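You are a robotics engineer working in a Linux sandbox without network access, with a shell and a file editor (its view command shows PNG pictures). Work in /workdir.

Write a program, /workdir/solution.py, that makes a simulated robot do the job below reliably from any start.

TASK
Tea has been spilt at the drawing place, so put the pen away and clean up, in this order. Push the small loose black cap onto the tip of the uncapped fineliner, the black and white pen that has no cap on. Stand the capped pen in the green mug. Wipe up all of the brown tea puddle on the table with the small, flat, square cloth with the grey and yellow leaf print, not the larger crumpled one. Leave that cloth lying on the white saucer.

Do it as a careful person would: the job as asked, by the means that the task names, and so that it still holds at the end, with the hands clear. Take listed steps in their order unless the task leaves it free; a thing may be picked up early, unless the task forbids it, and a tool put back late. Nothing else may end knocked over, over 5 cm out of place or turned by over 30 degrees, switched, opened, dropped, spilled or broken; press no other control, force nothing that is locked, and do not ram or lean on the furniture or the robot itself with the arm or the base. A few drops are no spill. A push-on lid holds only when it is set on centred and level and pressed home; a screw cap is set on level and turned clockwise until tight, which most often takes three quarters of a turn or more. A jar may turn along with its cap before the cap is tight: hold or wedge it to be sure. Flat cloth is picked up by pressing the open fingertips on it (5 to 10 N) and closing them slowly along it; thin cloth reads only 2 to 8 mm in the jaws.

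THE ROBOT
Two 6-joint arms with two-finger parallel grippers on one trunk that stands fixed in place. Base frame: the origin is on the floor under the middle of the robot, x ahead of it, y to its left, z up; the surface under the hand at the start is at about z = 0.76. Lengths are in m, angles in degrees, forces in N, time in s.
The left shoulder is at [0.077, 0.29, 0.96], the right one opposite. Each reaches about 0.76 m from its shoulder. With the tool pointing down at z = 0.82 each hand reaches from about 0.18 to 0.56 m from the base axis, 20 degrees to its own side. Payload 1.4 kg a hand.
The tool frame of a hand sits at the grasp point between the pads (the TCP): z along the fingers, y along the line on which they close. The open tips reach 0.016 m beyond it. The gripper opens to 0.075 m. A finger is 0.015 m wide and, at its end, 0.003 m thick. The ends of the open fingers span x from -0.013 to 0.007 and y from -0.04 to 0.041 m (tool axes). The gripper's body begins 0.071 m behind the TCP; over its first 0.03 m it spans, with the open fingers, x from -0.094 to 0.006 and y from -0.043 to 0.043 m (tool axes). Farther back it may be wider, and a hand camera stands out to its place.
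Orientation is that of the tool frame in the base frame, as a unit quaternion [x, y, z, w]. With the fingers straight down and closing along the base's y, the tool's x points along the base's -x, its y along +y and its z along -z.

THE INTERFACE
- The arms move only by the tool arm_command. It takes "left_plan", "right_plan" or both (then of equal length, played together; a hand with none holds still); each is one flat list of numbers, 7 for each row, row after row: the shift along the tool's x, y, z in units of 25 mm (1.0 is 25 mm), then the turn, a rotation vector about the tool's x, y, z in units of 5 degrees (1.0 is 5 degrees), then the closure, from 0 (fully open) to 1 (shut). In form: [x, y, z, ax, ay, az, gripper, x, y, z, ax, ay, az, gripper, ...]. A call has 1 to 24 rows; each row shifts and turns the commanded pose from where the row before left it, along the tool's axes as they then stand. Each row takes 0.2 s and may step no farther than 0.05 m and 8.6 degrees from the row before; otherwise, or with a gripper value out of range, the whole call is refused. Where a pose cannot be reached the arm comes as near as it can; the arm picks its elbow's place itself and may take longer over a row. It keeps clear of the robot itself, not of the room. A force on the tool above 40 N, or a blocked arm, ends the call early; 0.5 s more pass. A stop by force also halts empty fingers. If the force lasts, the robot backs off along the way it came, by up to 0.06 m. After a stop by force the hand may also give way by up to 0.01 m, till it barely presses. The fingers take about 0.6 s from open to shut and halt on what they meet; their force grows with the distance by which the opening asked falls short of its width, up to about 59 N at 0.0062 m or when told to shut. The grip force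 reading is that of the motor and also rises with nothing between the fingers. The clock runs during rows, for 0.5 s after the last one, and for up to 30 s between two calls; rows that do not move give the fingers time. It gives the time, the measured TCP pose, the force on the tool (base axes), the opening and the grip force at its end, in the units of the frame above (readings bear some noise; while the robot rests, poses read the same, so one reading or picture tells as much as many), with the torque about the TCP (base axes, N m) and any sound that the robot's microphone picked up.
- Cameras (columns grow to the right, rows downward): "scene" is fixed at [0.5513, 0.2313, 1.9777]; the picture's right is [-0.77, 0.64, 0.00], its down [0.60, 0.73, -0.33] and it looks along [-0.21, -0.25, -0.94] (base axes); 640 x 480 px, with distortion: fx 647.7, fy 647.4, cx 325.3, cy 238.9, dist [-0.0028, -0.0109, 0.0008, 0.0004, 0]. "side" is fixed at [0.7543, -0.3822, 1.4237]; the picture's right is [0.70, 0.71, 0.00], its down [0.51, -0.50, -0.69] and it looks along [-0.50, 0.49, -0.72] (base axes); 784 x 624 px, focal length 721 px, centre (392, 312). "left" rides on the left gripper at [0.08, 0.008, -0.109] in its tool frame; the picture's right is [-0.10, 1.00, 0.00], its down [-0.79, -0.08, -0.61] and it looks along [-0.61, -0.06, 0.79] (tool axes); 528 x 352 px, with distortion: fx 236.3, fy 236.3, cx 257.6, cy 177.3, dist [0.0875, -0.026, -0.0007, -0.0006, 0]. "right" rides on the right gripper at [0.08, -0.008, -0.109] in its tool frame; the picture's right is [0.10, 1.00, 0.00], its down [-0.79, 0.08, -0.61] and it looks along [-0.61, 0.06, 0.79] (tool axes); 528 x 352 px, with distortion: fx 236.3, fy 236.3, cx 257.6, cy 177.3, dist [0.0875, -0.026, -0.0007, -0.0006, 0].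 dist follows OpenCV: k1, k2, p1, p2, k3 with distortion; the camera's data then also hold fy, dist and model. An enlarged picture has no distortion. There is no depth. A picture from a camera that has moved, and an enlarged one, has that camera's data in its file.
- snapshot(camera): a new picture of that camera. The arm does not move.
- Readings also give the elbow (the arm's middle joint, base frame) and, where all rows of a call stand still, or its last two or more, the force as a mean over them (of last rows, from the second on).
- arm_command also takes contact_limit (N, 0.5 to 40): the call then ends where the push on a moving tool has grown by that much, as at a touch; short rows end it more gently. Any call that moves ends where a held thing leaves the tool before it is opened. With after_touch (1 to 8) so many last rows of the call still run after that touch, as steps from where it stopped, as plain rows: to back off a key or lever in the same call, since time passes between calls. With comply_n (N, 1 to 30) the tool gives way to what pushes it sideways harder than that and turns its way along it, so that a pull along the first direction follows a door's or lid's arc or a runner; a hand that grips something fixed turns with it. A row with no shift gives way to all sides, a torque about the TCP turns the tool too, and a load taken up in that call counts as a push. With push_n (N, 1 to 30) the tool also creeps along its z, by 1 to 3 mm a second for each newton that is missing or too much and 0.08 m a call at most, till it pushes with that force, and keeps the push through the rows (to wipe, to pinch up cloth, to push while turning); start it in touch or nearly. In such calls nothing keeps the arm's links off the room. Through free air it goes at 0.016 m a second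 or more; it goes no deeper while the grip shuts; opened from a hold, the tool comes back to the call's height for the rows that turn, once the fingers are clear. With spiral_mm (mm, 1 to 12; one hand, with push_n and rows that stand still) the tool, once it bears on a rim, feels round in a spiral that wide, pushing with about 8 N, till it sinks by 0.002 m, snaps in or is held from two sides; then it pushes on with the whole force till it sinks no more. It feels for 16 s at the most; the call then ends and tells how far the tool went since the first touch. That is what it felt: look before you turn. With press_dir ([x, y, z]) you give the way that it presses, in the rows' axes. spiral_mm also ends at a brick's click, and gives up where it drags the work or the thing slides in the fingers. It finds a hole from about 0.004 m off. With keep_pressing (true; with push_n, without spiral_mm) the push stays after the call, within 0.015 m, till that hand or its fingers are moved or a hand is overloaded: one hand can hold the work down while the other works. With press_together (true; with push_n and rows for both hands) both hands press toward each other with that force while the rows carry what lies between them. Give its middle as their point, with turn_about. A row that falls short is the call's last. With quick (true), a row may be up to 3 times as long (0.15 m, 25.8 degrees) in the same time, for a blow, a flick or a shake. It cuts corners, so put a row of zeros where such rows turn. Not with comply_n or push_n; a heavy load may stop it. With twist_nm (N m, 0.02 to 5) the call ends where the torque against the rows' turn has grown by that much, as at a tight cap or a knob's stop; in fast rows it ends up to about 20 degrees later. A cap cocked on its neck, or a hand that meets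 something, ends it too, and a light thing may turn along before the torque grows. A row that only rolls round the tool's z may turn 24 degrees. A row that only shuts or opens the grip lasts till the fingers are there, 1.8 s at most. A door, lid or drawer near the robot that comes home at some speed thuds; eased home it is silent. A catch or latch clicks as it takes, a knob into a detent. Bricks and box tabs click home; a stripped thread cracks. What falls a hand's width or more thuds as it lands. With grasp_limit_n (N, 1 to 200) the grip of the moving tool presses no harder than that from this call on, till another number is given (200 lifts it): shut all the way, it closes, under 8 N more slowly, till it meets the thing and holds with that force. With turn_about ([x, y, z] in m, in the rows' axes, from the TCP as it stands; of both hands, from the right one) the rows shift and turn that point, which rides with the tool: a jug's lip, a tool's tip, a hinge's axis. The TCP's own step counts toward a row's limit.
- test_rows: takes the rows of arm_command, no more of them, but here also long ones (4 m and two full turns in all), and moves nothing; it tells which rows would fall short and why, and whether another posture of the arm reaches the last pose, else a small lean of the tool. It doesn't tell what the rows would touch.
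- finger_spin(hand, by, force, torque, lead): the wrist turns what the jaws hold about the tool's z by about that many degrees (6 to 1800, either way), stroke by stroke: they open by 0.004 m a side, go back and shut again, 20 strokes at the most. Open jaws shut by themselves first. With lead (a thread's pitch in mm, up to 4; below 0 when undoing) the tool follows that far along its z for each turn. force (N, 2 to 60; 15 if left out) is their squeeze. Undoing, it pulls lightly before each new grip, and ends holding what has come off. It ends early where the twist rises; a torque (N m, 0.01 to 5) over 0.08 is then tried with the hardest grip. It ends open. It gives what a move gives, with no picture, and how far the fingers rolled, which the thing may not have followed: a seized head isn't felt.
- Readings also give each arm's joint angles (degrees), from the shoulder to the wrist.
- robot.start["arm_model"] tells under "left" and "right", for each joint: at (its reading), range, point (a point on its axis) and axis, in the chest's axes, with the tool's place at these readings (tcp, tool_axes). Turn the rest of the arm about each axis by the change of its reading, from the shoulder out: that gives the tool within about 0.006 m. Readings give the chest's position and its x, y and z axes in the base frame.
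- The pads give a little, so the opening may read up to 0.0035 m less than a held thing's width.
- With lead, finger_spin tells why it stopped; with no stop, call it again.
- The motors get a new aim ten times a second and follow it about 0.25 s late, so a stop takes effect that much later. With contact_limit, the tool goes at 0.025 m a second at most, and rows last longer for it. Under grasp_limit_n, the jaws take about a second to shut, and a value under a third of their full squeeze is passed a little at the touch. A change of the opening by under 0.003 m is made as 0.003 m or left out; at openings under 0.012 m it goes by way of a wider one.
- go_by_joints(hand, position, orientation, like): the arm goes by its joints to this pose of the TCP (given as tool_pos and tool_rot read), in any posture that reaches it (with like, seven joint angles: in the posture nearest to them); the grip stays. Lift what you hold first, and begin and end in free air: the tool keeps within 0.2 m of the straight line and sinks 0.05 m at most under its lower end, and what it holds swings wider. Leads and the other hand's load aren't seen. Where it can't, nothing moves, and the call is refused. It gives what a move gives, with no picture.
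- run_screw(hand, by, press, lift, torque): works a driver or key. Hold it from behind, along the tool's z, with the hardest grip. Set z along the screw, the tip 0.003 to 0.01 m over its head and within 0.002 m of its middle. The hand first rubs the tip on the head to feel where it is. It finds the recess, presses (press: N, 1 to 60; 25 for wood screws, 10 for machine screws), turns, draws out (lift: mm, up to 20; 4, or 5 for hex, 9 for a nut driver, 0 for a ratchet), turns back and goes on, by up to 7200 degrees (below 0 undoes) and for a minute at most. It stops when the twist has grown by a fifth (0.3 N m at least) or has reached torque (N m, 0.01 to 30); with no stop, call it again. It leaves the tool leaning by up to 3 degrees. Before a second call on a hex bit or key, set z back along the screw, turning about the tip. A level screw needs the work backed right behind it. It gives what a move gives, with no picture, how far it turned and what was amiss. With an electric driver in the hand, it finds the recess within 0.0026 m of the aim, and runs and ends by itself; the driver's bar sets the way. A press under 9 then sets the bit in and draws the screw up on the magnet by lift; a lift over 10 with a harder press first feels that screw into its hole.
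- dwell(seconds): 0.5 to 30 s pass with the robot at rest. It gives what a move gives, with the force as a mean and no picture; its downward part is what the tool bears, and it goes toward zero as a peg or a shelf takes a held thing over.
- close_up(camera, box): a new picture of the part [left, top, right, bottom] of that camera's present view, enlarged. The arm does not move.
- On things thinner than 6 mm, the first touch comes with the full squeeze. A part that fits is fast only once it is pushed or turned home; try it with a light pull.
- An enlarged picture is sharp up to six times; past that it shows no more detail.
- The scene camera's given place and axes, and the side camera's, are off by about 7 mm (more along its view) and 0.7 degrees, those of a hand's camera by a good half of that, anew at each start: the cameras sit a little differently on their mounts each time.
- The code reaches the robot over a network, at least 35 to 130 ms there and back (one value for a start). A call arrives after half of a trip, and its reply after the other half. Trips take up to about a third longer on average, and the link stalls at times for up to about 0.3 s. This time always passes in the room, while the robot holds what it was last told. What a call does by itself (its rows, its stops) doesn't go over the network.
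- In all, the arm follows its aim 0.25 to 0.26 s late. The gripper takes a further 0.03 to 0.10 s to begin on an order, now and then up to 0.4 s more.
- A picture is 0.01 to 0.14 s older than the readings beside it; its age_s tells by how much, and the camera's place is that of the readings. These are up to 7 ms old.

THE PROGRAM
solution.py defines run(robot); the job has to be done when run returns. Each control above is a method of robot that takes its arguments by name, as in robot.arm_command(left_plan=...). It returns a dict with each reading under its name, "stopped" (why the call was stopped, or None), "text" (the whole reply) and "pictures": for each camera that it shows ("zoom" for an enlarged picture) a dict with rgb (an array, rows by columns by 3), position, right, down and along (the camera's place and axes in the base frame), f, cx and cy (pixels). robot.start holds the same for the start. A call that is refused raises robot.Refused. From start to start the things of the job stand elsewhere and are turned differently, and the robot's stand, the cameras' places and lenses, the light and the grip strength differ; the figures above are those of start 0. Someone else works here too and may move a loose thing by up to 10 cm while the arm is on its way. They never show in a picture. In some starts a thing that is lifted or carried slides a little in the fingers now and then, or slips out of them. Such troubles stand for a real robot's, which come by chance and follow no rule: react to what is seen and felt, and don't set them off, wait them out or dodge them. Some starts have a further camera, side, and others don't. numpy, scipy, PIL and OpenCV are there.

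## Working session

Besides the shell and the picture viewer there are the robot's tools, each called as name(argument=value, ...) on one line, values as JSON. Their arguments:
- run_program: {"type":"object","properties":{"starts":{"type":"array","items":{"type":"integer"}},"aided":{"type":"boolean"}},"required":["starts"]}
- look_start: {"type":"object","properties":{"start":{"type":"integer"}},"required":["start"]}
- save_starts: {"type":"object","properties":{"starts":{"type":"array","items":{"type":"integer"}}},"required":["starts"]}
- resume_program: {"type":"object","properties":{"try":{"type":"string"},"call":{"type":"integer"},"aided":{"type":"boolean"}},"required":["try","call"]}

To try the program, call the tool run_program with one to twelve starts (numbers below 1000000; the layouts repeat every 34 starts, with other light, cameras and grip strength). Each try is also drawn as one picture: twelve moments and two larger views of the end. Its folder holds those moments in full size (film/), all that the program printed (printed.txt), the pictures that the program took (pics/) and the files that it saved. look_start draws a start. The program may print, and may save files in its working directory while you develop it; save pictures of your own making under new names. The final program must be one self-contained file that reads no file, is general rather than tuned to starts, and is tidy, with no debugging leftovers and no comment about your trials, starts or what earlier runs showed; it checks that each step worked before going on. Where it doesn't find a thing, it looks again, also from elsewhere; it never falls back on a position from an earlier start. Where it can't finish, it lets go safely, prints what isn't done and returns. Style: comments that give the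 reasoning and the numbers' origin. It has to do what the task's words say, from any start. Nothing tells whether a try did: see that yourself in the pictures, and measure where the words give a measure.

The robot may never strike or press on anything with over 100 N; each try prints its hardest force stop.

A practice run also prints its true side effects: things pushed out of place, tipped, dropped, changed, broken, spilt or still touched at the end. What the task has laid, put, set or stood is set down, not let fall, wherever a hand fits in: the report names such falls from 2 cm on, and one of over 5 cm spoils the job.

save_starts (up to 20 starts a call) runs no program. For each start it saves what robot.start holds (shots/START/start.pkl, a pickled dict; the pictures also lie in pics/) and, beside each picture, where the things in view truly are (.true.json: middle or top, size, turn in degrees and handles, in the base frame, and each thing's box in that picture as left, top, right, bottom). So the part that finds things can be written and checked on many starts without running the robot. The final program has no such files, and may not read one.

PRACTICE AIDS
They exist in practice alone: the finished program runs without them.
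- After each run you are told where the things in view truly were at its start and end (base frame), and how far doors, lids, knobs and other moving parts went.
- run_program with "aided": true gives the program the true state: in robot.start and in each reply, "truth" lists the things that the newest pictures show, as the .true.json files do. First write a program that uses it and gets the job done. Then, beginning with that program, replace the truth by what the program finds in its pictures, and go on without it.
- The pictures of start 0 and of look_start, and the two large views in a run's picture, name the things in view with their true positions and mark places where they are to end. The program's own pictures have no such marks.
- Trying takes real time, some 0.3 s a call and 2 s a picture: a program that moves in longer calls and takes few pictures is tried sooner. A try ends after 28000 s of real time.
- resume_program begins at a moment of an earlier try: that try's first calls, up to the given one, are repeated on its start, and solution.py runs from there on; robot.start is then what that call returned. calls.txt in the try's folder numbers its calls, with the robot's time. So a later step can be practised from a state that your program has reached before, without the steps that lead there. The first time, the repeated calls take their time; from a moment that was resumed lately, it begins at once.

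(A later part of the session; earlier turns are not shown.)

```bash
        for _ in range(5):
            if np.linalg.norm(self.tip[1:]) > 0.006 or self.tip[0] > PEN_SHOULDER - 0.003:
                break
            self.guide(0.0, self.tip * [1, 0, 0], (3, 0, 0))
        return np.linalg.norm(self.tip[1:]) < 0.005 and 0.010 < self.tip[0] < PEN_SHOULDER + 0.008

    def pulse(self, force):
        """Build a force up along the pen and let it off again, within one call: a call that ends
        with the joints wound up counts as blocked, and the robot's backing off would pull the cap off."""
        self.postures, self.leads = [hand.joints for hand in self.rig.hands], (0.0, 0.0)
        rise = np.append(np.linspace(0, force, 7)[1:], force)
        self.press(np.outer(np.append(rise, rise[::-1] - force / 6 * (np.arange(7) > 0)), (1, 0, 0)))
        DEBUG['tip'](self, 'pulse %g' % force)

    def snap(self):
        """Push the cap home.  It is fast if it is heard to snap, or if it withstands a light pull."""
        for force in (15, 22):
            self.rig.heard = ""
            self.pulse(force)
            if "snap" in self.rig.heard and "pop" not in self.rig.heard:
                return True
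        depth = self.tip[0]
        self.pulse(-3.5)        # a loose cap slides at 2 N, a fast one holds over 5 N
        return self.tip[0] > max(depth, PEN_SHOULDER - 0.003) - 0.003

    def join(self):
        """From 4 cm apart to the cap being fast.  False, with the two apart, if it will not go on."""
        self.measure()
        for _ in range(5):
            if self.seat() and self.slide_in() and self.snap():
                return True
            DEBUG['say']('  entry failed', (self.tip * 1000).round(1))
            self.part()
        return False


# ---------------------------------------------------------------------------------- the job

class Job(Worker):
    """The steps of the job.  Each can be begun again after Trouble, from whatever state that left."""

    def __init__(self, robot):
        super().__init__(robot)
        self.wet_view = None            # the puddle before it was first touched

    def cap_pen(self):
        left, right = self.rig.hands
        while (left.holds, right.holds) != ("pen", "cap"):
            # The pen points away from its hand's camera; the cap's mouth must be in view of its own.
            self.fetch("pen", lambda hand: hand.name == "left" and hand.load.axis[0] < 0, left.bearing(MIDDLE))
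            self.fetch("cap", lambda hand: hand.name == "right" and hand.load.axis[0] > -0.5, right.bearing(MIDDLE) + np.pi)
        pen_pose, cap_pose, mark = self.room.meeting(left, right)
        DEBUG['fine_']('meeting', DEBUG['marks'])
        if mark < Room.ENOUGH:
            self.set_down(right)
            raise Trouble("the hands find no room to meet")
        if Body(left, left.joints).gap_to(Body.at(right, cap_pose)) < 0.03:
            self.travel(left, self.room.aside(left, on_table(cap_pose[:3, 3])))
        self.travel(right, cap_pose)
        right.go(cap_pose, within=0.002)
        self.check_places(right)
        self.travel(left, shifted(pen_pose, 0.02 * UP))
        self.eyes.look(left)
        left.go(pen_pose, 0.015)
        if not Capping(self).join():
            self.set_down(right)
            raise Trouble("the cap did not go on")
        pen = left.rod.reversed()
        right.holds = "capped pen"
        right.feel(Rod(pen.front, pen.axis, CAPPED_LENGTH))
        left.release(0.035)
        left.withdraw(-0.045 * left.pose[:3, 2])

    def pen_stands(self):
        foot = self.find("mug").foot
        self.uncover(foot)
        return pen_in_mug(self.room.close(foot + MUG_HEIGHT * UP, 0.07), foot)

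    def stand_pen(self):
        if not self.holder_of("capped pen") and self.pen_stands():
            return
        self.find("mug")
        hand = self.fetch("capped pen", lambda hand: self.room.into_mug(hand)[2] > Room.ENOUGH)
        self.set_down(self.rig.other(hand))
        over, inside, _ = self.room.into_mug(hand)
        DEBUG['fine_']('mug', DEBUG['marks'])
        self.travel(hand, over)
        self.check_places(hand)
        hand.go(over, 0.02, within=0.002)
        hand.go(inside, 0.012)
        self.check_places(hand)
        self.room.stood_pen = level(heading_of(-hand.rod.axis))
        hand.release(0.04)
        hand.withdraw(-0.05 * hand.pose[:3, 2])
        if not self.pen_stands():
            self.room.doubted.add("mug")
            raise Trouble("the pen is not seen in the mug")

    def plan_pinch(self, hand):
        """Best done square to the cloth's edges, which gives the shortest bundle."""
        points = self.places["cloth"]
        edge = np.radians(cv2.minAreaRect(points[:, :2].astype(np.float32))[2])
        spot = on_table(middle_of(points))
        return self.room.axes_for(hand, spot, hand.bearing(spot) + np.array([-1.2, 1.2]), but="saucer", opening=FULL_OPENING,
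                                  liked=lambda heading: 0.85 + 0.15 * np.cos(4 * (heading - edge)))

    def plan_wipe(self, hand, points):
        middle = middle_of(points)
        rim = points[np.argmax(points @ circle(np.zeros(3), 1.0, 8).T, axis=0)]
        return self.room.axes_for(hand, middle + 0.8 * (rim - middle) + 0.005 * UP, hand.bearing(middle) + np.array([-1.5, 1.5]),
                                  rolls=(-20, 20), opening=0.007, loaded=False)

    def plan_laying(self, hand):
        spot = self.places["saucer"] + SAUCER_HEIGHT * UP
        return self.room.axes_for(hand, spot, hand.bearing(spot) + np.array([-1.5, 1.5]), but="saucer", opening=0.05)

    def pinch(self, hand):
        """Press the open fingertips on the cloth and draw them together slowly."""
        axes, _ = self.plan_pinch(hand)
        spot = on_table(middle_of(self.places["cloth"]))
        self.travel(hand, placed(axes, FINGERTIP, spot + HOVER * UP))
        self.check_places(hand)
        hand.go(placed(axes, FINGERTIP, spot + 0.025 * UP), 0.02, within=0.0015)
        self.check_places(hand)
        hand.go(placed(axes, FINGERTIP, spot + 0.003 * UP), 0.008)
        del self.places["cloth"]
        resting = hand.command
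        pressing = resting + hand.arm.give(hand.joints, FINGERTIP, -7 * UP)     # the task says 5 to 10 N
        self.rig.play({hand: np.linspace(resting, pressing, 6)[1:]})
        DEBUG['cloth'](self, hand, 'pressed')
        hand.fingers(0.0, 15, grasp_limit_n=200)
        DEBUG['cloth'](self, hand, 'shut')
        self.rig.play({hand: np.linspace(pressing, resting, 5)[1:]})
        if hand.opening < EMPTY:
            raise Trouble("the fingers did not gather the cloth")
        hand.holds, hand.load = "cloth", CLOTH_BUNDLE
        hand.withdraw(0.075 * UP)
        DEBUG['cloth'](self, hand, 'lifted')

    def take_cloth(self, *plans):
        """The hand with the cloth, which can carry out the first plan and, if it may be, the others."""
        for _ in range(3):
            hand = self.holder_of("cloth")
            if hand and plans[0](hand)[1] > Room.ENOUGH:
                return hand
            for hand in self.rig.hands:     # a hand that cannot use the cloth passes it on by way of the table
                self.set_down(hand)
            self.find("cloth")
            marks = {hand: [plan(hand)[1] for plan in (self.plan_pinch, *plans)] for hand in self.rig.hands}
            DEBUG['fine_']('cloth marks', {h.name: np.round(m, 2) for h, m in marks.items()})
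            hand = max(marks, key=lambda hand: (*(mark > Room.ENOUGH for mark in marks[hand]), min(marks[hand])))
            if marks[hand][0] < Room.ENOUGH:
                break
            self.pinch(hand)
        raise Trouble("the cloth cannot be brought to where it is needed")

    def rub(self, hand, points, slant):
        """Sweep the cloth over the points in strokes 12 mm apart, pressing lightly.  Gives its track."""
        axes, _ = self.plan_wipe(hand, points)
        DEBUG['fine_']('wipe', DEBUG['marks'])
        across = level(heading_of(axes[:, 1]) + slant)      # sideways the leaning fingers do not dig in
        ahead = np.cross(across, UP)
        lines = np.linspace((points @ ahead).max(), (points @ ahead).min(), 2 + int(np.ptp(points @ ahead) / 0.012))
        corners = []
        for k, line in enumerate(lines):
            near = points[np.abs(points @ ahead - line) < 0.012] @ across
            if len(near):
                corners += [on_table(line * ahead + end * across, 0.005) for end in (near.min() - 0.005, near.max() + 0.005)[::(-1) ** k]]
        spots = np.vstack([np.linspace(a, b, 2 + int(np.linalg.norm(b - a) / 0.01))[1:] for a, b in zip(corners, corners[1:])])

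        # Draw the spots that lie too near the mug, or too far off, toward the one that is easiest.
        def ease(spots):
            bodies = (Body.at(hand, placed(axes, FINGERTIP, spots + height * UP), loaded=False) for height in (0, HOVER))
            return np.min([self.room.marks(body)[0] for body in bodies], axis=(0, 1))
        easiest = spots[np.argmax(ease(spots))]
        if ease(easiest) < Room.ENOUGH:
            raise Trouble("some tea lies out of reach")
        drawn = spots + np.linspace(0, 1, 21)[:, None, None] * (easiest - spots)
        spots = drawn[np.argmax(ease(drawn) > Room.ENOUGH, axis=0), np.arange(len(spots))]
        self.travel(hand, placed(axes, FINGERTIP, spots[0] + HOVER * UP))
        self.check_places(hand)
        hand.go(placed(axes, FINGERTIP, spots[0]), 0.012)
        postures = hand.joints_for(placed(axes, FINGERTIP, spots))
        going = np.gradient(spots, axis=0)
        forces = -4 * UP + 3 * going / np.maximum(np.linalg.norm(going, axis=1, keepdims=True), 0.004)
        forces *= np.minimum(np.minimum(np.arange(len(spots)) + 1, np.arange(len(spots))[::-1]) / 2, 1)[:, None]
        self.rig.play({hand: hand.led(postures) + hand.arm.give(postures, FINGERTIP, forces)})
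        DEBUG['cloth'](self, hand, 'rubbed')
        hand.withdraw(HOVER * UP)
        return spots

    def wipe_tea(self):
        self.find("saucer")
        puddle = self.find("puddle")
        middle = middle_of(puddle)
        hand = self.take_cloth(lambda hand: self.plan_wipe(hand, puddle), self.plan_laying)
        aside = self.room.aside(hand, middle)

        def look():
            self.travel(hand, aside)
            return self.room.close(middle, 0.10)

        def near(points, others, reach):
            return cKDTree(np.reshape(others, (-1, 3))[:, :2]).query(points[:, :2])[0] < reach

        self.wet_view = self.wet_view or look()
        self.rub(hand, puddle, 0.0)
        wet, dry = tea_left(self.wet_view, look(), puddle), []
        DEBUG['wet'](self, wet, puddle)
        wider = middle + 1.3 * (puddle - middle)        # the first pass pushes some tea past the edges
        for count, slant in enumerate(np.radians([35, -35, 0, 35, -35])):
            track = self.rub(hand, wet if count else np.vstack([wet, wider]), slant)
            before, wet = wet, tea_left(self.wet_view, look(), puddle)
            DEBUG['wet'](self, wet, puddle)
            if len(wet) < 0.05 * len(puddle):           # a speck that rubbing does not change is in the wood
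                dry += list(wet[near(wet, before, 0.003) & near(wet, track, 0.012)])
            wet = wet[~near(wet, dry, 0.003)]
            if len(wet) < 10:                           # square millimetres: less than one drop
                return
        raise Trouble("some tea is left")

    def cloth_lies(self):
        """Whether the cloth lies on the saucer, well within its rim."""
        saucer = self.find("saucer")
        off = np.linalg.norm(middle_of(self.find("cloth"))[:2] - saucer[:2])
        DEBUG['fine_']('cloth off the saucer by', off)
        return off < 0.6 * SAUCER_RADIUS

    def leave_cloth(self):
        if not self.holder_of("cloth") and self.cloth_lies():
            return
        saucer = self.find("saucer")
        hand = self.take_cloth(self.plan_laying)
        self.lay_cloth(hand, saucer + 0.006 * UP, self.plan_laying(hand)[0])
        if not self.cloth_lies():
            raise Trouble("the cloth does not lie on the saucer")

    def let_go(self):
        for hand in sorted(self.rig.hands, key=lambda hand: bool(hand.holds)):
            self.set_down(hand)

    def attempt(self, name, step, times):
        """Whether the step got done.  Before each try, things that were moved are looked for."""
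        for _ in range(times):
            try:
                for thing in sorted(self.room.doubted & {"mug", "saucer"}):
                    self.find(thing)
                step()
                return True
            except Trouble as trouble:
                DEBUG['say'](f"While {name}, {trouble}.")
        return False


def run(robot):
    job = Job(robot)
    steps = {"capping the pen": job.cap_pen, "standing the pen in the mug": job.stand_pen,
             "wiping up the tea": job.wipe_tea, "leaving the cloth on the saucer": job.leave_cloth}
    undone = []
    job.look_round()
    for name, step in steps.items():
        if not job.attempt(name, step, 6):
            undone.append(name)
    job.attempt("letting go", job.let_go, 3)
    print("Not done:", ", ".join(undone) or "nothing")
EOF
python3 - <<'EOF'
exec(open('/workdir/dev/ed.py').read())
sub('src/a_base.py','from scipy.spatial.transform','from scipy.spatial import cKDTree\nfrom scipy.spatial.transform')
f='src/h_room.py'
sub(f,'leans=(10, 42), rolls=(0, 0)','leans=(10, 42), lean=20, rolls=(0, 0)')
sub(f,'[np.mean(headings), 20, 0]','[np.mean(headings), lean, 0]')
sub(f,'''            heading, lean, roll = np.transpose(tries)
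            return turn(level(heading) * np.radians(roll)[..., None]) @ pointing_down(heading, lean)''','''            heading, leaning, roll = np.transpose(tries)
            return turn(level(heading) * np.radians(roll)[..., None]) @ pointing_down(heading, leaning)''')
f='dev/j.py'
between(f,'def _tip','def _cloth','''def _tip(c,tag):
    fine(tag,mm(c.tip),'%.1fdeg'%np.degrees(angle_between(c.left.rod.axis,-c.right.rod.axis)),c.rig.heard)
def _bare(name,b):
    if b>0: fine('bare',name,'%.2f'%b)
''')
sub(f,"DEBUG.update(wet=_wet,","DEBUG.update(bare=_bare,wet=_wet,")
sub(f,",DEBUG.get('bare'))",")")
sub(f,"note('tea left',len(wet),'of',len(puddle))","fine('tea left',len(wet),'of',len(puddle)); DEBUG.setdefault('teas',[]).append(len(wet))")
sub(f,"note('cpu %.0f'%time.process_time())","note('tea',DEBUG.get('teas'),'cpu %.0f'%time.process_time())")
sub(f,"def _crop(v","def _crop(v")
f='dev/sim.py'
between(f,"if __name__",None,'')
between('dev/dry.py',"for k in(",None,'''for k in('pick','meet','tip','cloth','wet','bare'): DEBUG[k]=lambda *a:None
DEBUG['say']=print; DEBUG['fine_']=lambda *a:(print('   ',a[0],*([a[1][0],a[1][1].min(),a[1][2].round(2)] if isinstance(a[1],tuple) else a[1:])) if os.environ.get('V') else None)
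TableMap.shows_wood=lambda s,v,p:0.0
Outline.fit=lambda s,rod,*a:(rod,0.6)
def dry(k,change=None):
    job,f=setup(k); e=job.eyes; world=dict(job.places)
    def look(h): v=e.camera(h.name); v.located=True; return v
    e.look=look; e.whole=e.camera; e.close=lambda n,*a:e.camera(n); e.survey=lambda *a:e.camera('scene')
    G=globals(); G['pen_in_mug']=lambda *a:job.room.stood_pen is not None; G['tea_left']=lambda *a:np.zeros((0,3))
    for n in FINDERS: FINDERS[n]=lambda v,n=n:world.get(n)
    old=Hand.release if not hasattr(Hand,'rel0') else Hand.rel0; Hand.rel0=old
    def release(h,*a):
        if h.holds=='cloth': world['cloth']=world['cloth']-world['cloth'].mean(0)+on_table(h.pose[:3,3])
        elif h.holds:
            r=h.rod; ax=r.axis if r.stands else unit(r.axis*[1,1,0]); world[h.holds]=r if r.stands else Rod(on_table(r.middle,0.005)+ax*r.length/2,ax,r.length)
            if os.environ.get('V'): print('    released',h.holds,h.name,r.middle.round(3),r.axis.round(2))
        old(h,*a)
    Hand.release=release
    def join(c): c.measure(); c.left.go(c.pen_pose(TILT,c.AIM)); c.brace(); c.guide(0.0,np.array([0.023,0,0]),(0,0,0)); c.pulse(15); return True
    Capping.join=join; job.world=world
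    if change: change(job)
    return job
def whole(job):
    out=[]
    for s in(job.cap_pen,job.stand_pen,job.wipe_tea,job.leave_cloth,job.let_go): t=time.time(); out.append('%s %.0f'%(job.attempt(s.__name__,s,2),time.time()-t))
    return out
if __name__=='__main__':
    for k in sys.argv[1:]: print(k,whole(dry(int(k))))
''')
EOF
V=1 python3 dev/dry.py 19 6
```

```text
    meeting [2.47 2.47 2.47 2.06 2.93 2.03 2.94 2.34 1.25 1.83 1.14 1.77 1.75 1.78] 1.0 [ 0.41 -0.08  0.9  -1.48  0.63  0.82  2.11]
    released pen left [ 0.405 -0.047  0.881] [ 0.07 -0.8   0.59]
    mug [1.54 1.   4.27 0.94] 0.71 [ 0.87  0.25 -0.01]
    released capped pen right [ 0.484 -0.228  0.826] [ 0.15  0.18 -0.97]
    cloth marks {'left': array([1.23, 0.75, 1.02]), 'right': array([1.  , 0.75, 1.03])}
    wipe [2.04 0.75] 0.48 [ -0.59  40.76 -13.69]
    wipe [1.99 0.39] 0.49 [ -0.5   40.56 -20.  ]
    cloth off the saucer by 0.007619322593616751
19 ['True 5', 'True 2', 'True 7', 'True 1', 'True 0']
    meeting [2.24 2.28 1.96 2.1  3.17 1.62 2.99 2.68 1.2  2.74 1.71 1.48 1.75 2.23] 1.0 [ 0.44  0.02  0.9  -1.55  0.51  0.89  2.06]
    released pen left [0.443 0.051 0.885] [ 0.02 -0.87  0.48]
    mug [2.02 1.   4.91 0.9 ] 0.71 [ 0.61  0.25 -0.  ]
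    released capped pen right [ 0.482 -0.187  0.826] [ 0.19  0.14 -0.97]
    cloth marks {'left': array([1.23, 1.  , 1.92]), 'right': array([0.85, 1.03, 1.46])}
    wipe [1.   1.44] 0.96 [-0.72 21.45  0.06]
    wipe [1.03 1.44] 0.91 [-0.68 23.6   1.72]
    cloth off the saucer by 0.005021002895661541
6 ['True 5', 'True 2', 'True 6', 'True 1', 'True 0']
```

```bash
cd /workdir && ls && wc -l src/*.py dev/*.py && cat dev/build.py && cat dev/j.py && cat dev/rec.py
```

```text
bak
dev
kin.py
mont.py
pics
runs
shots
solution.py
src
start0
tools_tab.py
v
   291 src/a_base.py
   113 src/b_map.py
   123 src/c_rods.py
   197 src/d_find.py
   282 src/f_arms.py
   117 src/g_eyes.py
   293 src/h_room.py
   597 src/j_job.py
    12 dev/an.py
     6 dev/build.py
     8 dev/crops.py
    31 dev/dry.py
    27 dev/e1.py
    34 dev/e10.py
    11 dev/e2.py
    23 dev/e3.py
    10 dev/e4.py
    27 dev/e5.py
    44 dev/e6.py
    23 dev/e7.py
    42 dev/e8.py
    53 dev/e9.py
     5 dev/ed.py
    47 dev/fing.py
    43 dev/j.py
   101 dev/lib0.py
    51 dev/off.py
    13 dev/plot.py
    49 dev/rec.py
    42 dev/reg.py
    76 dev/reg2.py
    78 dev/search.py
     5 dev/sheet.py
    31 dev/sim.py
    24 dev/t1.py
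    10 dev/t10.py
    16 dev/t11.py
    14 dev/t2.py
    13 dev/t3.py
    13 dev/t4.py
    15 dev/t5.py
     7 dev/t6.py
    28 dev/t7.py
    15 dev/t8.py
     9 dev/t9.py
    17 dev/x.py
  3086 total
import glob,sys
def source(extra=()):
    s=''.join(open(f).read() for f in sorted(glob.glob('/workdir/src/*.py')))
    return s+'\nDEBUG={}\n'+''.join('\n'+open('/workdir/dev/'+e).read() for e in extra)
if __name__=='__main__':
    open('/workdir/solution.py','w').write(source(sys.argv[1:] or ['j.py','rec.py']))
# dev: hooks for the whole job
def mm(x): return (np.asarray(x)*1000).round(1)
_job_run=run
def _T(name):
    r=DEBUG['rec']
    for t in r.truth:
        if t['name']==name and 'centre' in t and t['centre'][1]<0.3: return t
def _crop(v,items,centre,reach,size=300):
    c=v.project(centre); r=reach/v.pixel_size(centre); k=size/(2*r)
    M=np.array([[k,0,size/2-k*c[0]],[0,k,size/2-k*c[1]]]); im=cv2.warpAffine(np.ascontiguousarray(np.clip(v.rgb,0,255).astype(np.uint8)[:,:,::-1]),M,(size,size),flags=cv2.INTER_CUBIC)
    for o,rod in items:
        for pts,_ in o.parts(rod.front[None],rod.axis[None],v.position):
            for p in v.project(pts[0])@M[:,:2].T+M[:,2]: cv2.circle(im,tuple(np.round(p*4).astype(int).tolist()),4,(0,255,0),-1,cv2.LINE_AA,2)
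    return im
DEBUG['crops']=[]
def _pick(job,hand,name,rod,seen,contrast,view):
    fine('pick',name,'loc',view.located,DEBUG.get('locate'),'moved',mm(seen.middle-rod.middle)[:2],'%.1fdeg'%np.degrees(angle_between(seen.axis,rod.axis)),'c %.2f'%contrast)
    DEBUG['crops'].append(('%d %s %.2f'%(DEBUG['rec'].n,name,contrast),_crop(view,[(OUTLINES[name],seen)],rod.middle,0.025+rod.length/2)))
def _meet(job,hand,outline,seen,contrast,views):
    d=(seen.front-hand.rod.front)@hand.pose[:3,:3]
    DEBUG['m0']=DEBUG.get('m0','')+' | %s %s %.1f c%.2f'%(hand.holds,mm(d),np.degrees(angle_between(seen.axis,hand.rod.axis)),contrast)
    if hand is job.right and contrast>=SEEN: return
    fine(DEBUG.pop('m0'))
    for v in views: DEBUG['crops'].append(('%d %.2f'%(DEBUG['rec'].n,contrast),_crop(v,[(outline,seen),(CAP_FRONT,job.right.rod)],job.right.rod.at(-0.015),0.045)))
def _wet(job,wet,puddle):
    fine('tea left',len(wet),'of',len(puddle)); DEBUG.setdefault('teas',[]).append(len(wet)); drying,was,plans=DEBUG['tea']
    a=cv2.cvtColor(np.clip(128+drying*500,0,255).astype(np.uint8),cv2.COLOR_GRAY2BGR)
    if len(wet): a[tuple(np.round(plans[0].index(wet)).astype(int).T)+(2,)]=255
    DEBUG['crops'].append(('%d tea %d'%(DEBUG['rec'].n,len(wet)),cv2.resize(a,(300,300))))
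    DEBUG['crops'].append(('%d after'%DEBUG['rec'].n,_crop(plans[1].view,[],puddle.mean(0),0.085)))
def fine(*a):
    r=DEBUG['rec']; DEBUG.setdefault('fine',[]).append(' '.join(map(str,('[%d %.0fs]'%(r.n,r.time),)+a)))
def _tip(c,tag):
    fine(tag,mm(c.tip),'%.1fdeg'%np.degrees(angle_between(c.left.rod.axis,-c.right.rod.axis)),c.rig.heard)
def _bare(name,b):
    if b>0: fine('bare',name,'%.2f'%b)
def _cloth(job,hand,tag):
    r=DEBUG['rec'].last
    fine(tag,hand.name,'tip',mm(apply(hand.pose,FINGERTIP)),'open',mm(hand.opening),'F',r[hand.name+'_force'])
DEBUG.update(bare=_bare,wet=_wet,fine_=fine,pick=_pick,meet=_meet,tip=_tip,cloth=_cloth,say=lambda *a:(note(*a),fine(*a)))
def experiment(robot):
    try: _job_run(robot)
    finally: pickle.dump(DEBUG['crops'],open('crops.pkl','wb')); note('tea',DEBUG.get('teas'),'cpu %.0f'%time.process_time()); open('fine.txt','w').write('\n'.join(DEBUG.get('fine',[]))+'\n')
import pickle, time, os, traceback
np.set_printoptions(precision=4,suppress=True,linewidth=200)
class Rec:
    """dev: records all replies (pictures as png), can replay a log before going live"""
    Refused=Exception
    def __init__(s,robot,replay=None,upto=0):
        s.r=robot; s.log=[]; s.truth=[]; s.n=0; s.replay=replay; s.upto=upto
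        s.start=s.unpack(replay[0]['r']) if replay else robot.start
        if robot is not None: s.Refused=robot.Refused
        s.keep('start',{},s.start); DEBUG['rec']=s
    def pack(s,r):
        o=dict(r)
        if r.get('pictures'): o['pictures']={k:{**p,'rgb':cv2.imencode('.png',np.ascontiguousarray(p['rgb']),[cv2.IMWRITE_PNG_COMPRESSION,1])[1]} for k,p in r['pictures'].items()}
        return o
    @staticmethod
    def unpack(r):
        o=dict(r)
        if r.get('pictures'): o['pictures']={k:{**p,'rgb':cv2.imdecode(p['rgb'],1)} for k,p in r['pictures'].items()}
        return o
    def keep(s,name,kw,r):
        if r.get('truth'): s.truth=r['truth']+s.truth[:100]
        if 'time' in r: s.time=r['time']; s.last=r
        s.log.append(dict(n=s.n,name=name,kw=kw,r=s.pack(r)))
    def __getattr__(s,name):
        def call(**kw):
            s.n+=1
            if s.replay and s.n<=s.upto:
                e=s.replay[s.n]
                assert e['name']==name,('replay differs',s.n,e['name'],name)
                r=s.unpack(e['r'])
            else: r=getattr(s.r,name)(**kw)
            s.keep(name,kw,r)
            if r.get('stopped'): print('  [%d] stopped:'%s.n,r['stopped'])
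            return r
        return call
    def T(s,name,key='centre'):
        for t in s.truth:
            if t['name']==name and key in t: return t
    def save(s): pickle.dump(s.log,open('log.pkl','wb'))
def note(*a):
    r=DEBUG.get('rec')
    if r and r.replay and r.n<r.upto: return
    print('[%d %.0fs]'%(r.n,r.time) if r else '',*a)
def run(robot):
    rp=globals().get('REPLAY')
    rec=Rec(robot,pickle.load(open('/workdir/runs/%s/log.pkl'%rp[0],'rb')),rp[1]) if rp else Rec(robot)
    try: experiment(rec)
    except Exception: print(traceback.format_exc())
    finally: rec.save()
```

```bash
cd /workdir && cat src/a_base.py src/b_map.py
```

```text
"""Cap the fineliner, stand it in the mug, wipe up the tea and leave the cloth on the saucer.

The arms' readings are off by centimetres and degrees, far more than a 10 mm cap allows.  So the
scene camera first draws a map of the table top.  A hand's camera finds its own true pose by
matching the wood grain to that map, and all fine work is measured in pictures.
Lengths are in metres, forces in newtons, and angles in radians unless they are named degrees.
"""
import collections
import copy
import itertools

import cv2
import numpy as np
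from scipy.interpolate import interp1d
from scipy.ndimage import map_coordinates
from scipy.optimize import least_squares
from scipy.spatial import cKDTree
from scipy.spatial.transform import Rotation

TABLE_Z = 0.76                          # given with the task
WORK_AREA = (0.16, 0.72, -0.52, 0.42)   # x and y limits: what the two hands can reach of the table
MAP_AREA = (0.16, 0.80, -0.56, 0.46)    # the hand cameras see farther than the hands reach
UP = np.array([0.0, 0.0, 1.0])
FULL_OPENING = 0.075
EMPTY = 0.0015                          # even thin cloth holds the jaws 2 mm apart

# Sizes of the things, measured in enlarged pictures.
ROD_RADIUS = 0.005                      # of the pen's barrel and of its cap
PEN_LENGTH = 0.120
PEN_SHOULDER = 0.023                    # where the barrel begins and the cap's mouth comes to rest
PEN_PROFILE = ((0.008, 0.0147, 0.0235, 0.0245), (0.0008, 0.0036, 0.0036, 0.0049))   # places and radii
CAP_LENGTH = 0.038
CAPPED_LENGTH = PEN_LENGTH + CAP_LENGTH - PEN_SHOULDER
MUG_RADIUS, MUG_HEIGHT, MUG_FLOOR = 0.039, 0.095, 0.007
SAUCER_RADIUS, SAUCER_HEIGHT = 0.060, 0.017
CLOTH_SIDE, CLOTH_HEIGHT = 0.098, 0.005

# A finger's outline as its own camera sees it, round the tip: tool x, y from the pad outward, tool z.
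FINGER_OUTLINE = np.array([(-28, 0.6, -13), (-20, 0.6, 0), (-4, 0.6, 16), (6, 0.6, 16), (6, 3.1, 16),
                           (6, 6, 0), (6, 8.4, -12)]) / 1000


class Trouble(Exception):
    """A step could not be done."""


# ---------------------------------------------------------------------------------- geometry

def unit(v):
    v = np.asarray(v, float)
    return v / np.linalg.norm(v, axis=-1, keepdims=True)


def turn(rotvec):
    """Rotation matrix (or matrices) of a rotation vector."""
    return Rotation.from_rotvec(np.reshape(rotvec, (-1, 3))).as_matrix().reshape(np.shape(rotvec) + (3,))


def rotvec_of(matrix):
    return Rotation.from_matrix(matrix.reshape(-1, 3, 3)).as_rotvec().reshape(matrix.shape[:-1])


def level(heading):
    """Horizontal unit vector."""
    return np.stack([np.cos(heading), np.sin(heading), 0.0 * heading], axis=-1)


def rising(heading, rise):
    """Unit vector (or vectors) that points so far above the horizontal."""
    return level(heading) * np.cos(rise)[..., None] + UP * np.sin(rise)[..., None]


def circle(centre, radius, count=24):
    return centre + radius * level(np.arange(count) * 2 * np.pi / count)


def heading_of(v):
    return np.arctan2(v[1], v[0])


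def on_table(xy, height=0.0):
    return np.array([xy[0], xy[1], TABLE_Z + height])


def angle_between(a, b):
    return np.arctan2(np.linalg.norm(np.cross(a, b)), np.dot(a, b))


def swing(a, b):
    """The shortest rotation that takes direction a to direction b."""
    axis = np.cross(a, b)
    size = np.linalg.norm(axis)
    return np.eye(3) if size < 1e-9 else turn(axis / size * angle_between(a, b))


def basis(first, second):
    """Right-handed axes (as columns): along `first`, then as near to `second` as can be."""
    first = unit(first)
    second = unit(second - first * np.sum(first * second, axis=-1, keepdims=True))
    return np.stack([first, second, np.cross(first, second)], axis=-1)


def pose_of(rotation, position):
    """A pose as a 4 x 4 matrix (or a stack of them)."""
    pose = np.zeros(np.broadcast_shapes(np.shape(rotation)[:-2], np.shape(position)[:-1]) + (4, 4))
    pose[..., :3, :3], pose[..., :3, 3], pose[..., 3, 3] = rotation, position, 1.0
    return pose


def placed(rotation, tool_point, target):
    """The pose with these axes that puts a point of the tool's frame on the target."""
    return pose_of(rotation, target - rotation @ np.asarray(tool_point, float))


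def apply(pose, points):
    """Points of a pose's frame in the base frame: one pose and any points, or any poses and one point."""
    return (pose[..., :3, :3] @ np.asarray(points, float)[..., None])[..., 0] + pose[..., :3, 3]


def twist(start, end):
    """Shift and rotation vector, in base axes, from one pose to another."""
    rotation = end[..., :3, :3] @ np.swapaxes(start[..., :3, :3], -1, -2)
    return np.concatenate([end[..., :3, 3] - start[..., :3, 3], rotvec_of(rotation)], axis=-1)


def twisted(pose, change):
    return pose_of(turn(change[..., 3:]) @ pose[..., :3, :3], pose[..., :3, 3] + change[..., :3])


def shifted(pose, shift):
    return pose_of(pose[..., :3, :3], pose[..., :3, 3] + shift)


def between(start, end, parts, tool_point=(0.0, 0.0, 0.0)):
    """Poses at these parts of the way, with a point of the tool's frame going straight."""
    parts = np.asarray(parts)[:, None]
    first, last = apply(start, tool_point), apply(end, tool_point)
    return placed(turn(parts * twist(start, end)[3:]) @ start[:3, :3], tool_point, first + parts * (last - first))


def pointing_down(heading, lean_degrees=0.0):
    """Tool axes with the fingers down and leaning forward, the camera behind them."""
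    ahead = level(heading)
    side = np.cross(UP, ahead)
    upright = np.stack([-ahead, side, np.cross(side, ahead)], axis=-1)
    return turn(-side * np.radians(lean_degrees)[..., None]) @ upright


# ---------------------------------------------------------------------------------- pictures

def blur(image, sigma):
    return cv2.GaussianBlur(image, (0, 0), sigma)


def blur_within(image, mask, sigma):
    """Local mean over the pixels of `mask` alone."""
    weight = mask.astype(np.float32)
    if image.ndim == 3:
        return blur(image * weight[..., None], sigma) / (blur(weight, sigma)[..., None] + 1e-6)
    return blur(image * weight, sigma) / (blur(weight, sigma) + 1e-6)


def morph(mask, operation, size):
    disc = cv2.getStructuringElement(cv2.MORPH_ELLIPSE, (size, size))
    return cv2.morphologyEx(mask.astype(np.uint8), operation, disc) > 0


def ramp(values, zero, one):
    return np.clip((values - zero) / (one - zero), 0, 1).astype(np.float32)


def blobs(mask, least):
    """The connected parts of a mask that have at least so many pixels, largest first."""
    count, labels, stats, _ = cv2.connectedComponentsWithStats(mask.astype(np.uint8))
    order = sorted(range(1, count), key=lambda k: -stats[k, cv2.CC_STAT_AREA])
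    return [labels == k for k in order if stats[k, cv2.CC_STAT_AREA] >= least]


def brownness(rgb):
    red, _, blue = np.moveaxis(rgb.astype(np.float32), -1, 0)
    return np.maximum(red - blue, 0) / np.sqrt(red + 20)


class View:
    """A picture with its camera.  The pose can be corrected after the picture was taken."""

    def __init__(self, picture):
        self.rgb = np.asarray(picture["rgb"])
        self.position = np.array(picture["position"], float)
        axes = np.column_stack([picture["right"], picture["down"], picture["along"]])
        self.axes = Rotation.from_matrix(axes).as_matrix()
        self.focal = np.array([picture["f"], picture.get("fy", picture["f"])], float)
        self.centre = np.array([picture["cx"], picture["cy"]], float) - 0.5   # as array indices
        self.dist = np.array(picture.get("dist", np.zeros(5)), float)
        self.hidden = None              # pixels that show the camera's own gripper

    @property
    def size(self):
        return np.array(self.rgb.shape[1::-1])

    @property
    def pose(self):
        return pose_of(self.axes, self.position)

    @pose.setter
    def pose(self, pose):
        self.axes, self.position = pose[:3, :3], pose[:3, 3]

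    def project(self, points):
        local = (np.asarray(points) - self.position) @ self.axes
        flat = local[..., :2] / np.maximum(local[..., 2:], 1e-3)
        if self.dist.any():
            k1, k2, p1, p2, _ = self.dist
            x, y = flat[..., 0], flat[..., 1]
            r2 = np.minimum(x * x + y * y, 2.5)     # the polynomial folds back beyond the corners
            gain = 1 + k1 * r2 + k2 * r2 * r2
            flat = np.stack([x * gain + 2 * p1 * x * y + p2 * (r2 + 2 * x * x),
                             y * gain + p1 * (r2 + 2 * y * y) + 2 * p2 * x * y], axis=-1)
        return flat * self.focal + self.centre

    def sample(self, points):
        """Colours at a 2-d grid of points in space, and which of them the camera sees."""
        pixels = np.clip(self.project(points), -10, 10000).astype(np.float32)
        seen = np.all((pixels >= 0) & (pixels <= self.size - 1), axis=-1)
        seen &= (points - self.position) @ self.axes[:, 2] > 0.02
        if self.hidden is not None:
            seen &= cv2.remap(self.hidden.astype(np.uint8), pixels, None, cv2.INTER_NEAREST) == 0
        colours = cv2.remap(self.rgb.astype(np.float32), pixels, None, cv2.INTER_LINEAR,
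                            borderMode=cv2.BORDER_REPLICATE)
        return colours, seen

    def pixel_size(self, point):
        return np.linalg.norm(point - self.position) / self.focal[0]


class Plan:
    """A view redrawn from straight above on a level plane; rows run along x, columns along y."""

    def __init__(self, view, area=WORK_AREA, height=0.0, step=0.001):
        self.view, self.step, self.origin = view, step, np.array([area[0], area[2]])
        x, y = np.meshgrid(np.arange(area[0], area[1], step), np.arange(area[2], area[3], step),
                           indexing="ij")
        self.points = np.dstack([x, y, np.full(x.shape, TABLE_Z + height)])
        self.rgb, self.seen = view.sample(self.points)
        offset = self.points - view.position
        stretch = np.sum(offset ** 2, axis=2) / np.abs(offset[..., 2]) / view.focal[0]
        self.seen &= stretch < 0.006    # a pixel that covers more than 6 mm shows nothing of use
        red, green, blue = np.log(self.rgb + 8).transpose(2, 0, 1)
        self.light = np.log(self.rgb.mean(axis=2) + 8)
        self.warmth, self.redness, self.yellowness = red - blue, red - green, green - blue
        brown = (self.warmth > 0.14) & (self.redness > 0.05) & (self.rgb.mean(axis=2) < 215)
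        self.wood = morph(morph(brown, cv2.MORPH_CLOSE, 5), cv2.MORPH_ERODE, 5) & self.seen
        if self.wood.any():             # in warm light white things pass for brown, but far less so
            pale = self.redness < 0.4 * np.percentile(self.redness[self.wood], 70)
            self.wood &= ~morph(morph(pale, cv2.MORPH_OPEN, 3), cv2.MORPH_DILATE, 5)

    def xy(self, row, column):
        return self.origin + np.array([row, column], float) * self.step

    def index(self, points):
        return (np.asarray(points)[..., :2] - self.origin) / self.step

    def wood_level(self, channel, spread=0.02):
        """What the channel reads on the bare wood round each pixel."""
        if not self.wood.any():
            return np.full(channel.shape, channel.mean(), np.float32)
        small = [cv2.resize(a, None, fx=0.25, fy=0.25, interpolation=cv2.INTER_AREA)
                 for a in (channel * self.wood, self.wood.astype(np.float32))]
        total, weight = (blur(a, spread / self.step / 4) for a in small)
        local = (total + 0.01 * np.median(channel[self.wood])) / (weight + 0.01)
        return cv2.resize(local.astype(np.float32), channel.shape[::-1])

    def dullness(self):
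        """1 on black, grey and white things; shadows and knots keep more of the wood's brown."""
        brown = brownness(self.rgb)
        return ramp(brown / np.maximum(self.wood_level(brown), 1), 0.65, 0.35) * self.seen

    def whiteness(self):
        lighter = ramp(self.light - self.wood_level(self.light), 0.1, 0.5)
        greyer = ramp(self.warmth / np.maximum(self.wood_level(self.warmth), 0.1), 0.8, 0.5)
        return lighter * greyer * self.seen

    def grain(self):
        """The wood's pattern at 1 to 6 mm, of even contrast whatever the light and the glare."""
        detail = blur_within(self.light, self.wood, 1.2) - blur_within(self.light, self.wood, 6)
        contrast = np.sqrt(blur_within(detail * detail, self.wood, 6) + 0.012 ** 2)
        return (detail / contrast * self.wood).astype(np.float32)


def area_round(point, reach):
    return (point[0] - reach, point[0] + reach, point[1] - reach, point[1] + reach)


class TableMap:
    """The wood grain as the scene camera saw it.  Its frame is the one that all work is done in."""

    def __init__(self, view):
        self.plan = Plan(view, MAP_AREA)
        self.grain = self.plan.grain()
        bare = morph(self.plan.wood, cv2.MORPH_CLOSE, 25)       # the pen and its cap will be gone
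        self.bare = cv2.distanceTransform(bare.astype(np.uint8), cv2.DIST_L2, 3) * self.plan.step

    def bare_under(self, points):
        """How far the wood is bare all round the spots under these points."""
        return map_coordinates(self.bare, np.moveaxis(self.plan.index(points)[None], -1, 0), order=1)[0]

    def bare_behind(self, points, camera):
        """The same for the spots that a camera sees behind the points."""
        rays = points - camera
        return self.bare_under(points + rays * (TABLE_Z - points[..., 2:]) / np.minimum(rays[..., 2:], -1e-3))

    def shows_wood(self, view, points):
        """The share of the points that have bare wood behind them in the view: nothing can be there."""
        smooth = copy.copy(view)
        smooth.rgb = blur(view.rgb.astype(np.float32), 1.0)

        def redness(points):
            colours, seen = (values[0] for values in smooth.sample(points[None]))
            return np.log((colours[:, 0] + 8) / (colours[:, 1] + 8)) * (seen & (colours[:, 0] > 50))
        wood = redness(self.plan.points[::8, ::8][self.bare[::8, ::8] > 0.02])
        usual = np.percentile(wood[wood > 0], 70) if np.any(wood > 0) else np.inf
        return np.mean(redness(points) > max(0.75 * usual, 0.22))      # lamplit white stays below 0.22

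    def locate(self, view):
        """Correct the view's pose until its grain lies on the map's.  False if it will not."""
        given = view.pose
        pivot = given[:3, 3] + 0.135 * given[:3, 2]         # a hand's error turns about its fingers
        spread = np.array([0.012] * 3 + [0.06] * 3)         # how far off the given pose may be

        def pose(change):
            rotation = turn(change[3:])
            return pose_of(rotation @ given[:3, :3], pivot + change[:3] + rotation @ (given[:3, 3] - pivot))

        def misses(change):
            camera = pose(change)
            world = rays @ camera[:3, :3].T
            return camera[:2, 3] + world[:, :2] * ((TABLE_Z - camera[2, 3]) / world[:, 2:]) - spots

        def residuals(change, chosen=slice(None)):
            weighted = np.einsum("nij,nj->ni", weights[chosen], misses(change)[chosen])
            return np.append(weighted / 0.0003, change / spread)

        change = np.zeros(6)
        for search, half, stride in ((40, 22, 16), (10, 16, 14), (4, 14, 12)):      # in mm
            view.pose = pose(change)
            rays, spots, weights = self.matches(view, search, half, stride)
            if len(rays) < 12:
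                view.pose = given
                return False
            chosen = slice(None)
            if not change.any():
                change, chosen = self.consensus(misses, spread)
            change = least_squares(residuals, change, args=(chosen,), loss="cauchy", f_scale=2).x
        agreeing = np.linalg.norm(misses(change), axis=1) < 0.0015
        DEBUG['locate'] = (int(agreeing.sum()), len(agreeing))
        found = bool(agreeing.sum() >= 25 and agreeing.mean() > 0.5)
        view.pose = pose(change) if found else given
        return found

    def matches(self, view, search, half, stride):
        """For patches of the view: their ray, their place on the map, and how sharp that is."""
        plan = Plan(view, MAP_AREA)
        grain = plan.grain()
        filled = cv2.blur(plan.wood.astype(np.float32), (2 * half + 1, 2 * half + 1))
        padded = np.pad(self.grain, search)
        rays, spots, weights = [], [], []
        for i, j in itertools.product(*(range(half, n - half, stride) for n in grain.shape)):
            if filled[i, j] < 0.7:
                continue
            window = padded[i - half:i + half + 2 * search + 1, j - half:j + half + 2 * search + 1]
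            fit = cv2.matchTemplate(window, grain[i - half:i + half + 1, j - half:j + half + 1],
                                    cv2.TM_CCORR_NORMED)
            peak, (a, b) = best_place(fit)
            if peak < 0.4 or min(a, b) == 0 or max(a, b) == 2 * search:
                continue
            # The peak's curvature: grain fixes a patch well across its streaks, poorly along them.
            near = fit[a - 1:a + 2, b - 1:b + 2].astype(float)
            mixed = (near[0, 2] + near[2, 0] - near[0, 0] - near[2, 2]) / 4
            curvature = np.array([[2 * peak - near[0, 1] - near[2, 1], mixed],
                                  [mixed, 2 * peak - near[1, 0] - near[1, 2]]])
            if np.linalg.eigvalsh(curvature)[0] < 1e-3:
                continue
            slope = np.array([near[2, 1] - near[0, 1], near[1, 2] - near[1, 0]]) / 2
            offset = np.array([a, b]) - search + np.clip(np.linalg.solve(curvature, slope), -1, 1)
            rays.append((plan.points[i, j] - view.position) @ view.axes)
            spots.append(plan.xy(i, j) + offset * plan.step)
            weights.append(np.linalg.cholesky(curvature / (1.05 - peak)).T)
        return np.array(rays), np.array(spots), np.array(weights)

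    @staticmethod
    def consensus(misses, spread):
        """Of the pose changes that three matches suggest, the one that most matches agree with."""
        start = misses(np.zeros(6))
        slopes = np.stack([(misses(1e-4 * step) - start) / 1e-4 for step in np.eye(6)], axis=-1)
        prior = np.diag((0.002 / spread) ** 2)
        random, best = np.random.default_rng(0), (-1, None, None)
        for _ in range(500):
            three = random.choice(len(start), 3, replace=False)
            rows = slopes[three].reshape(6, 6)
            change = -np.linalg.solve(rows.T @ rows + prior, rows.T @ start[three].ravel())
            agreeing = np.linalg.norm(start + slopes @ change, axis=1) < 0.004
            if agreeing.sum() > best[0]:
                best = (agreeing.sum(), change, agreeing)
        return best[1:]
```

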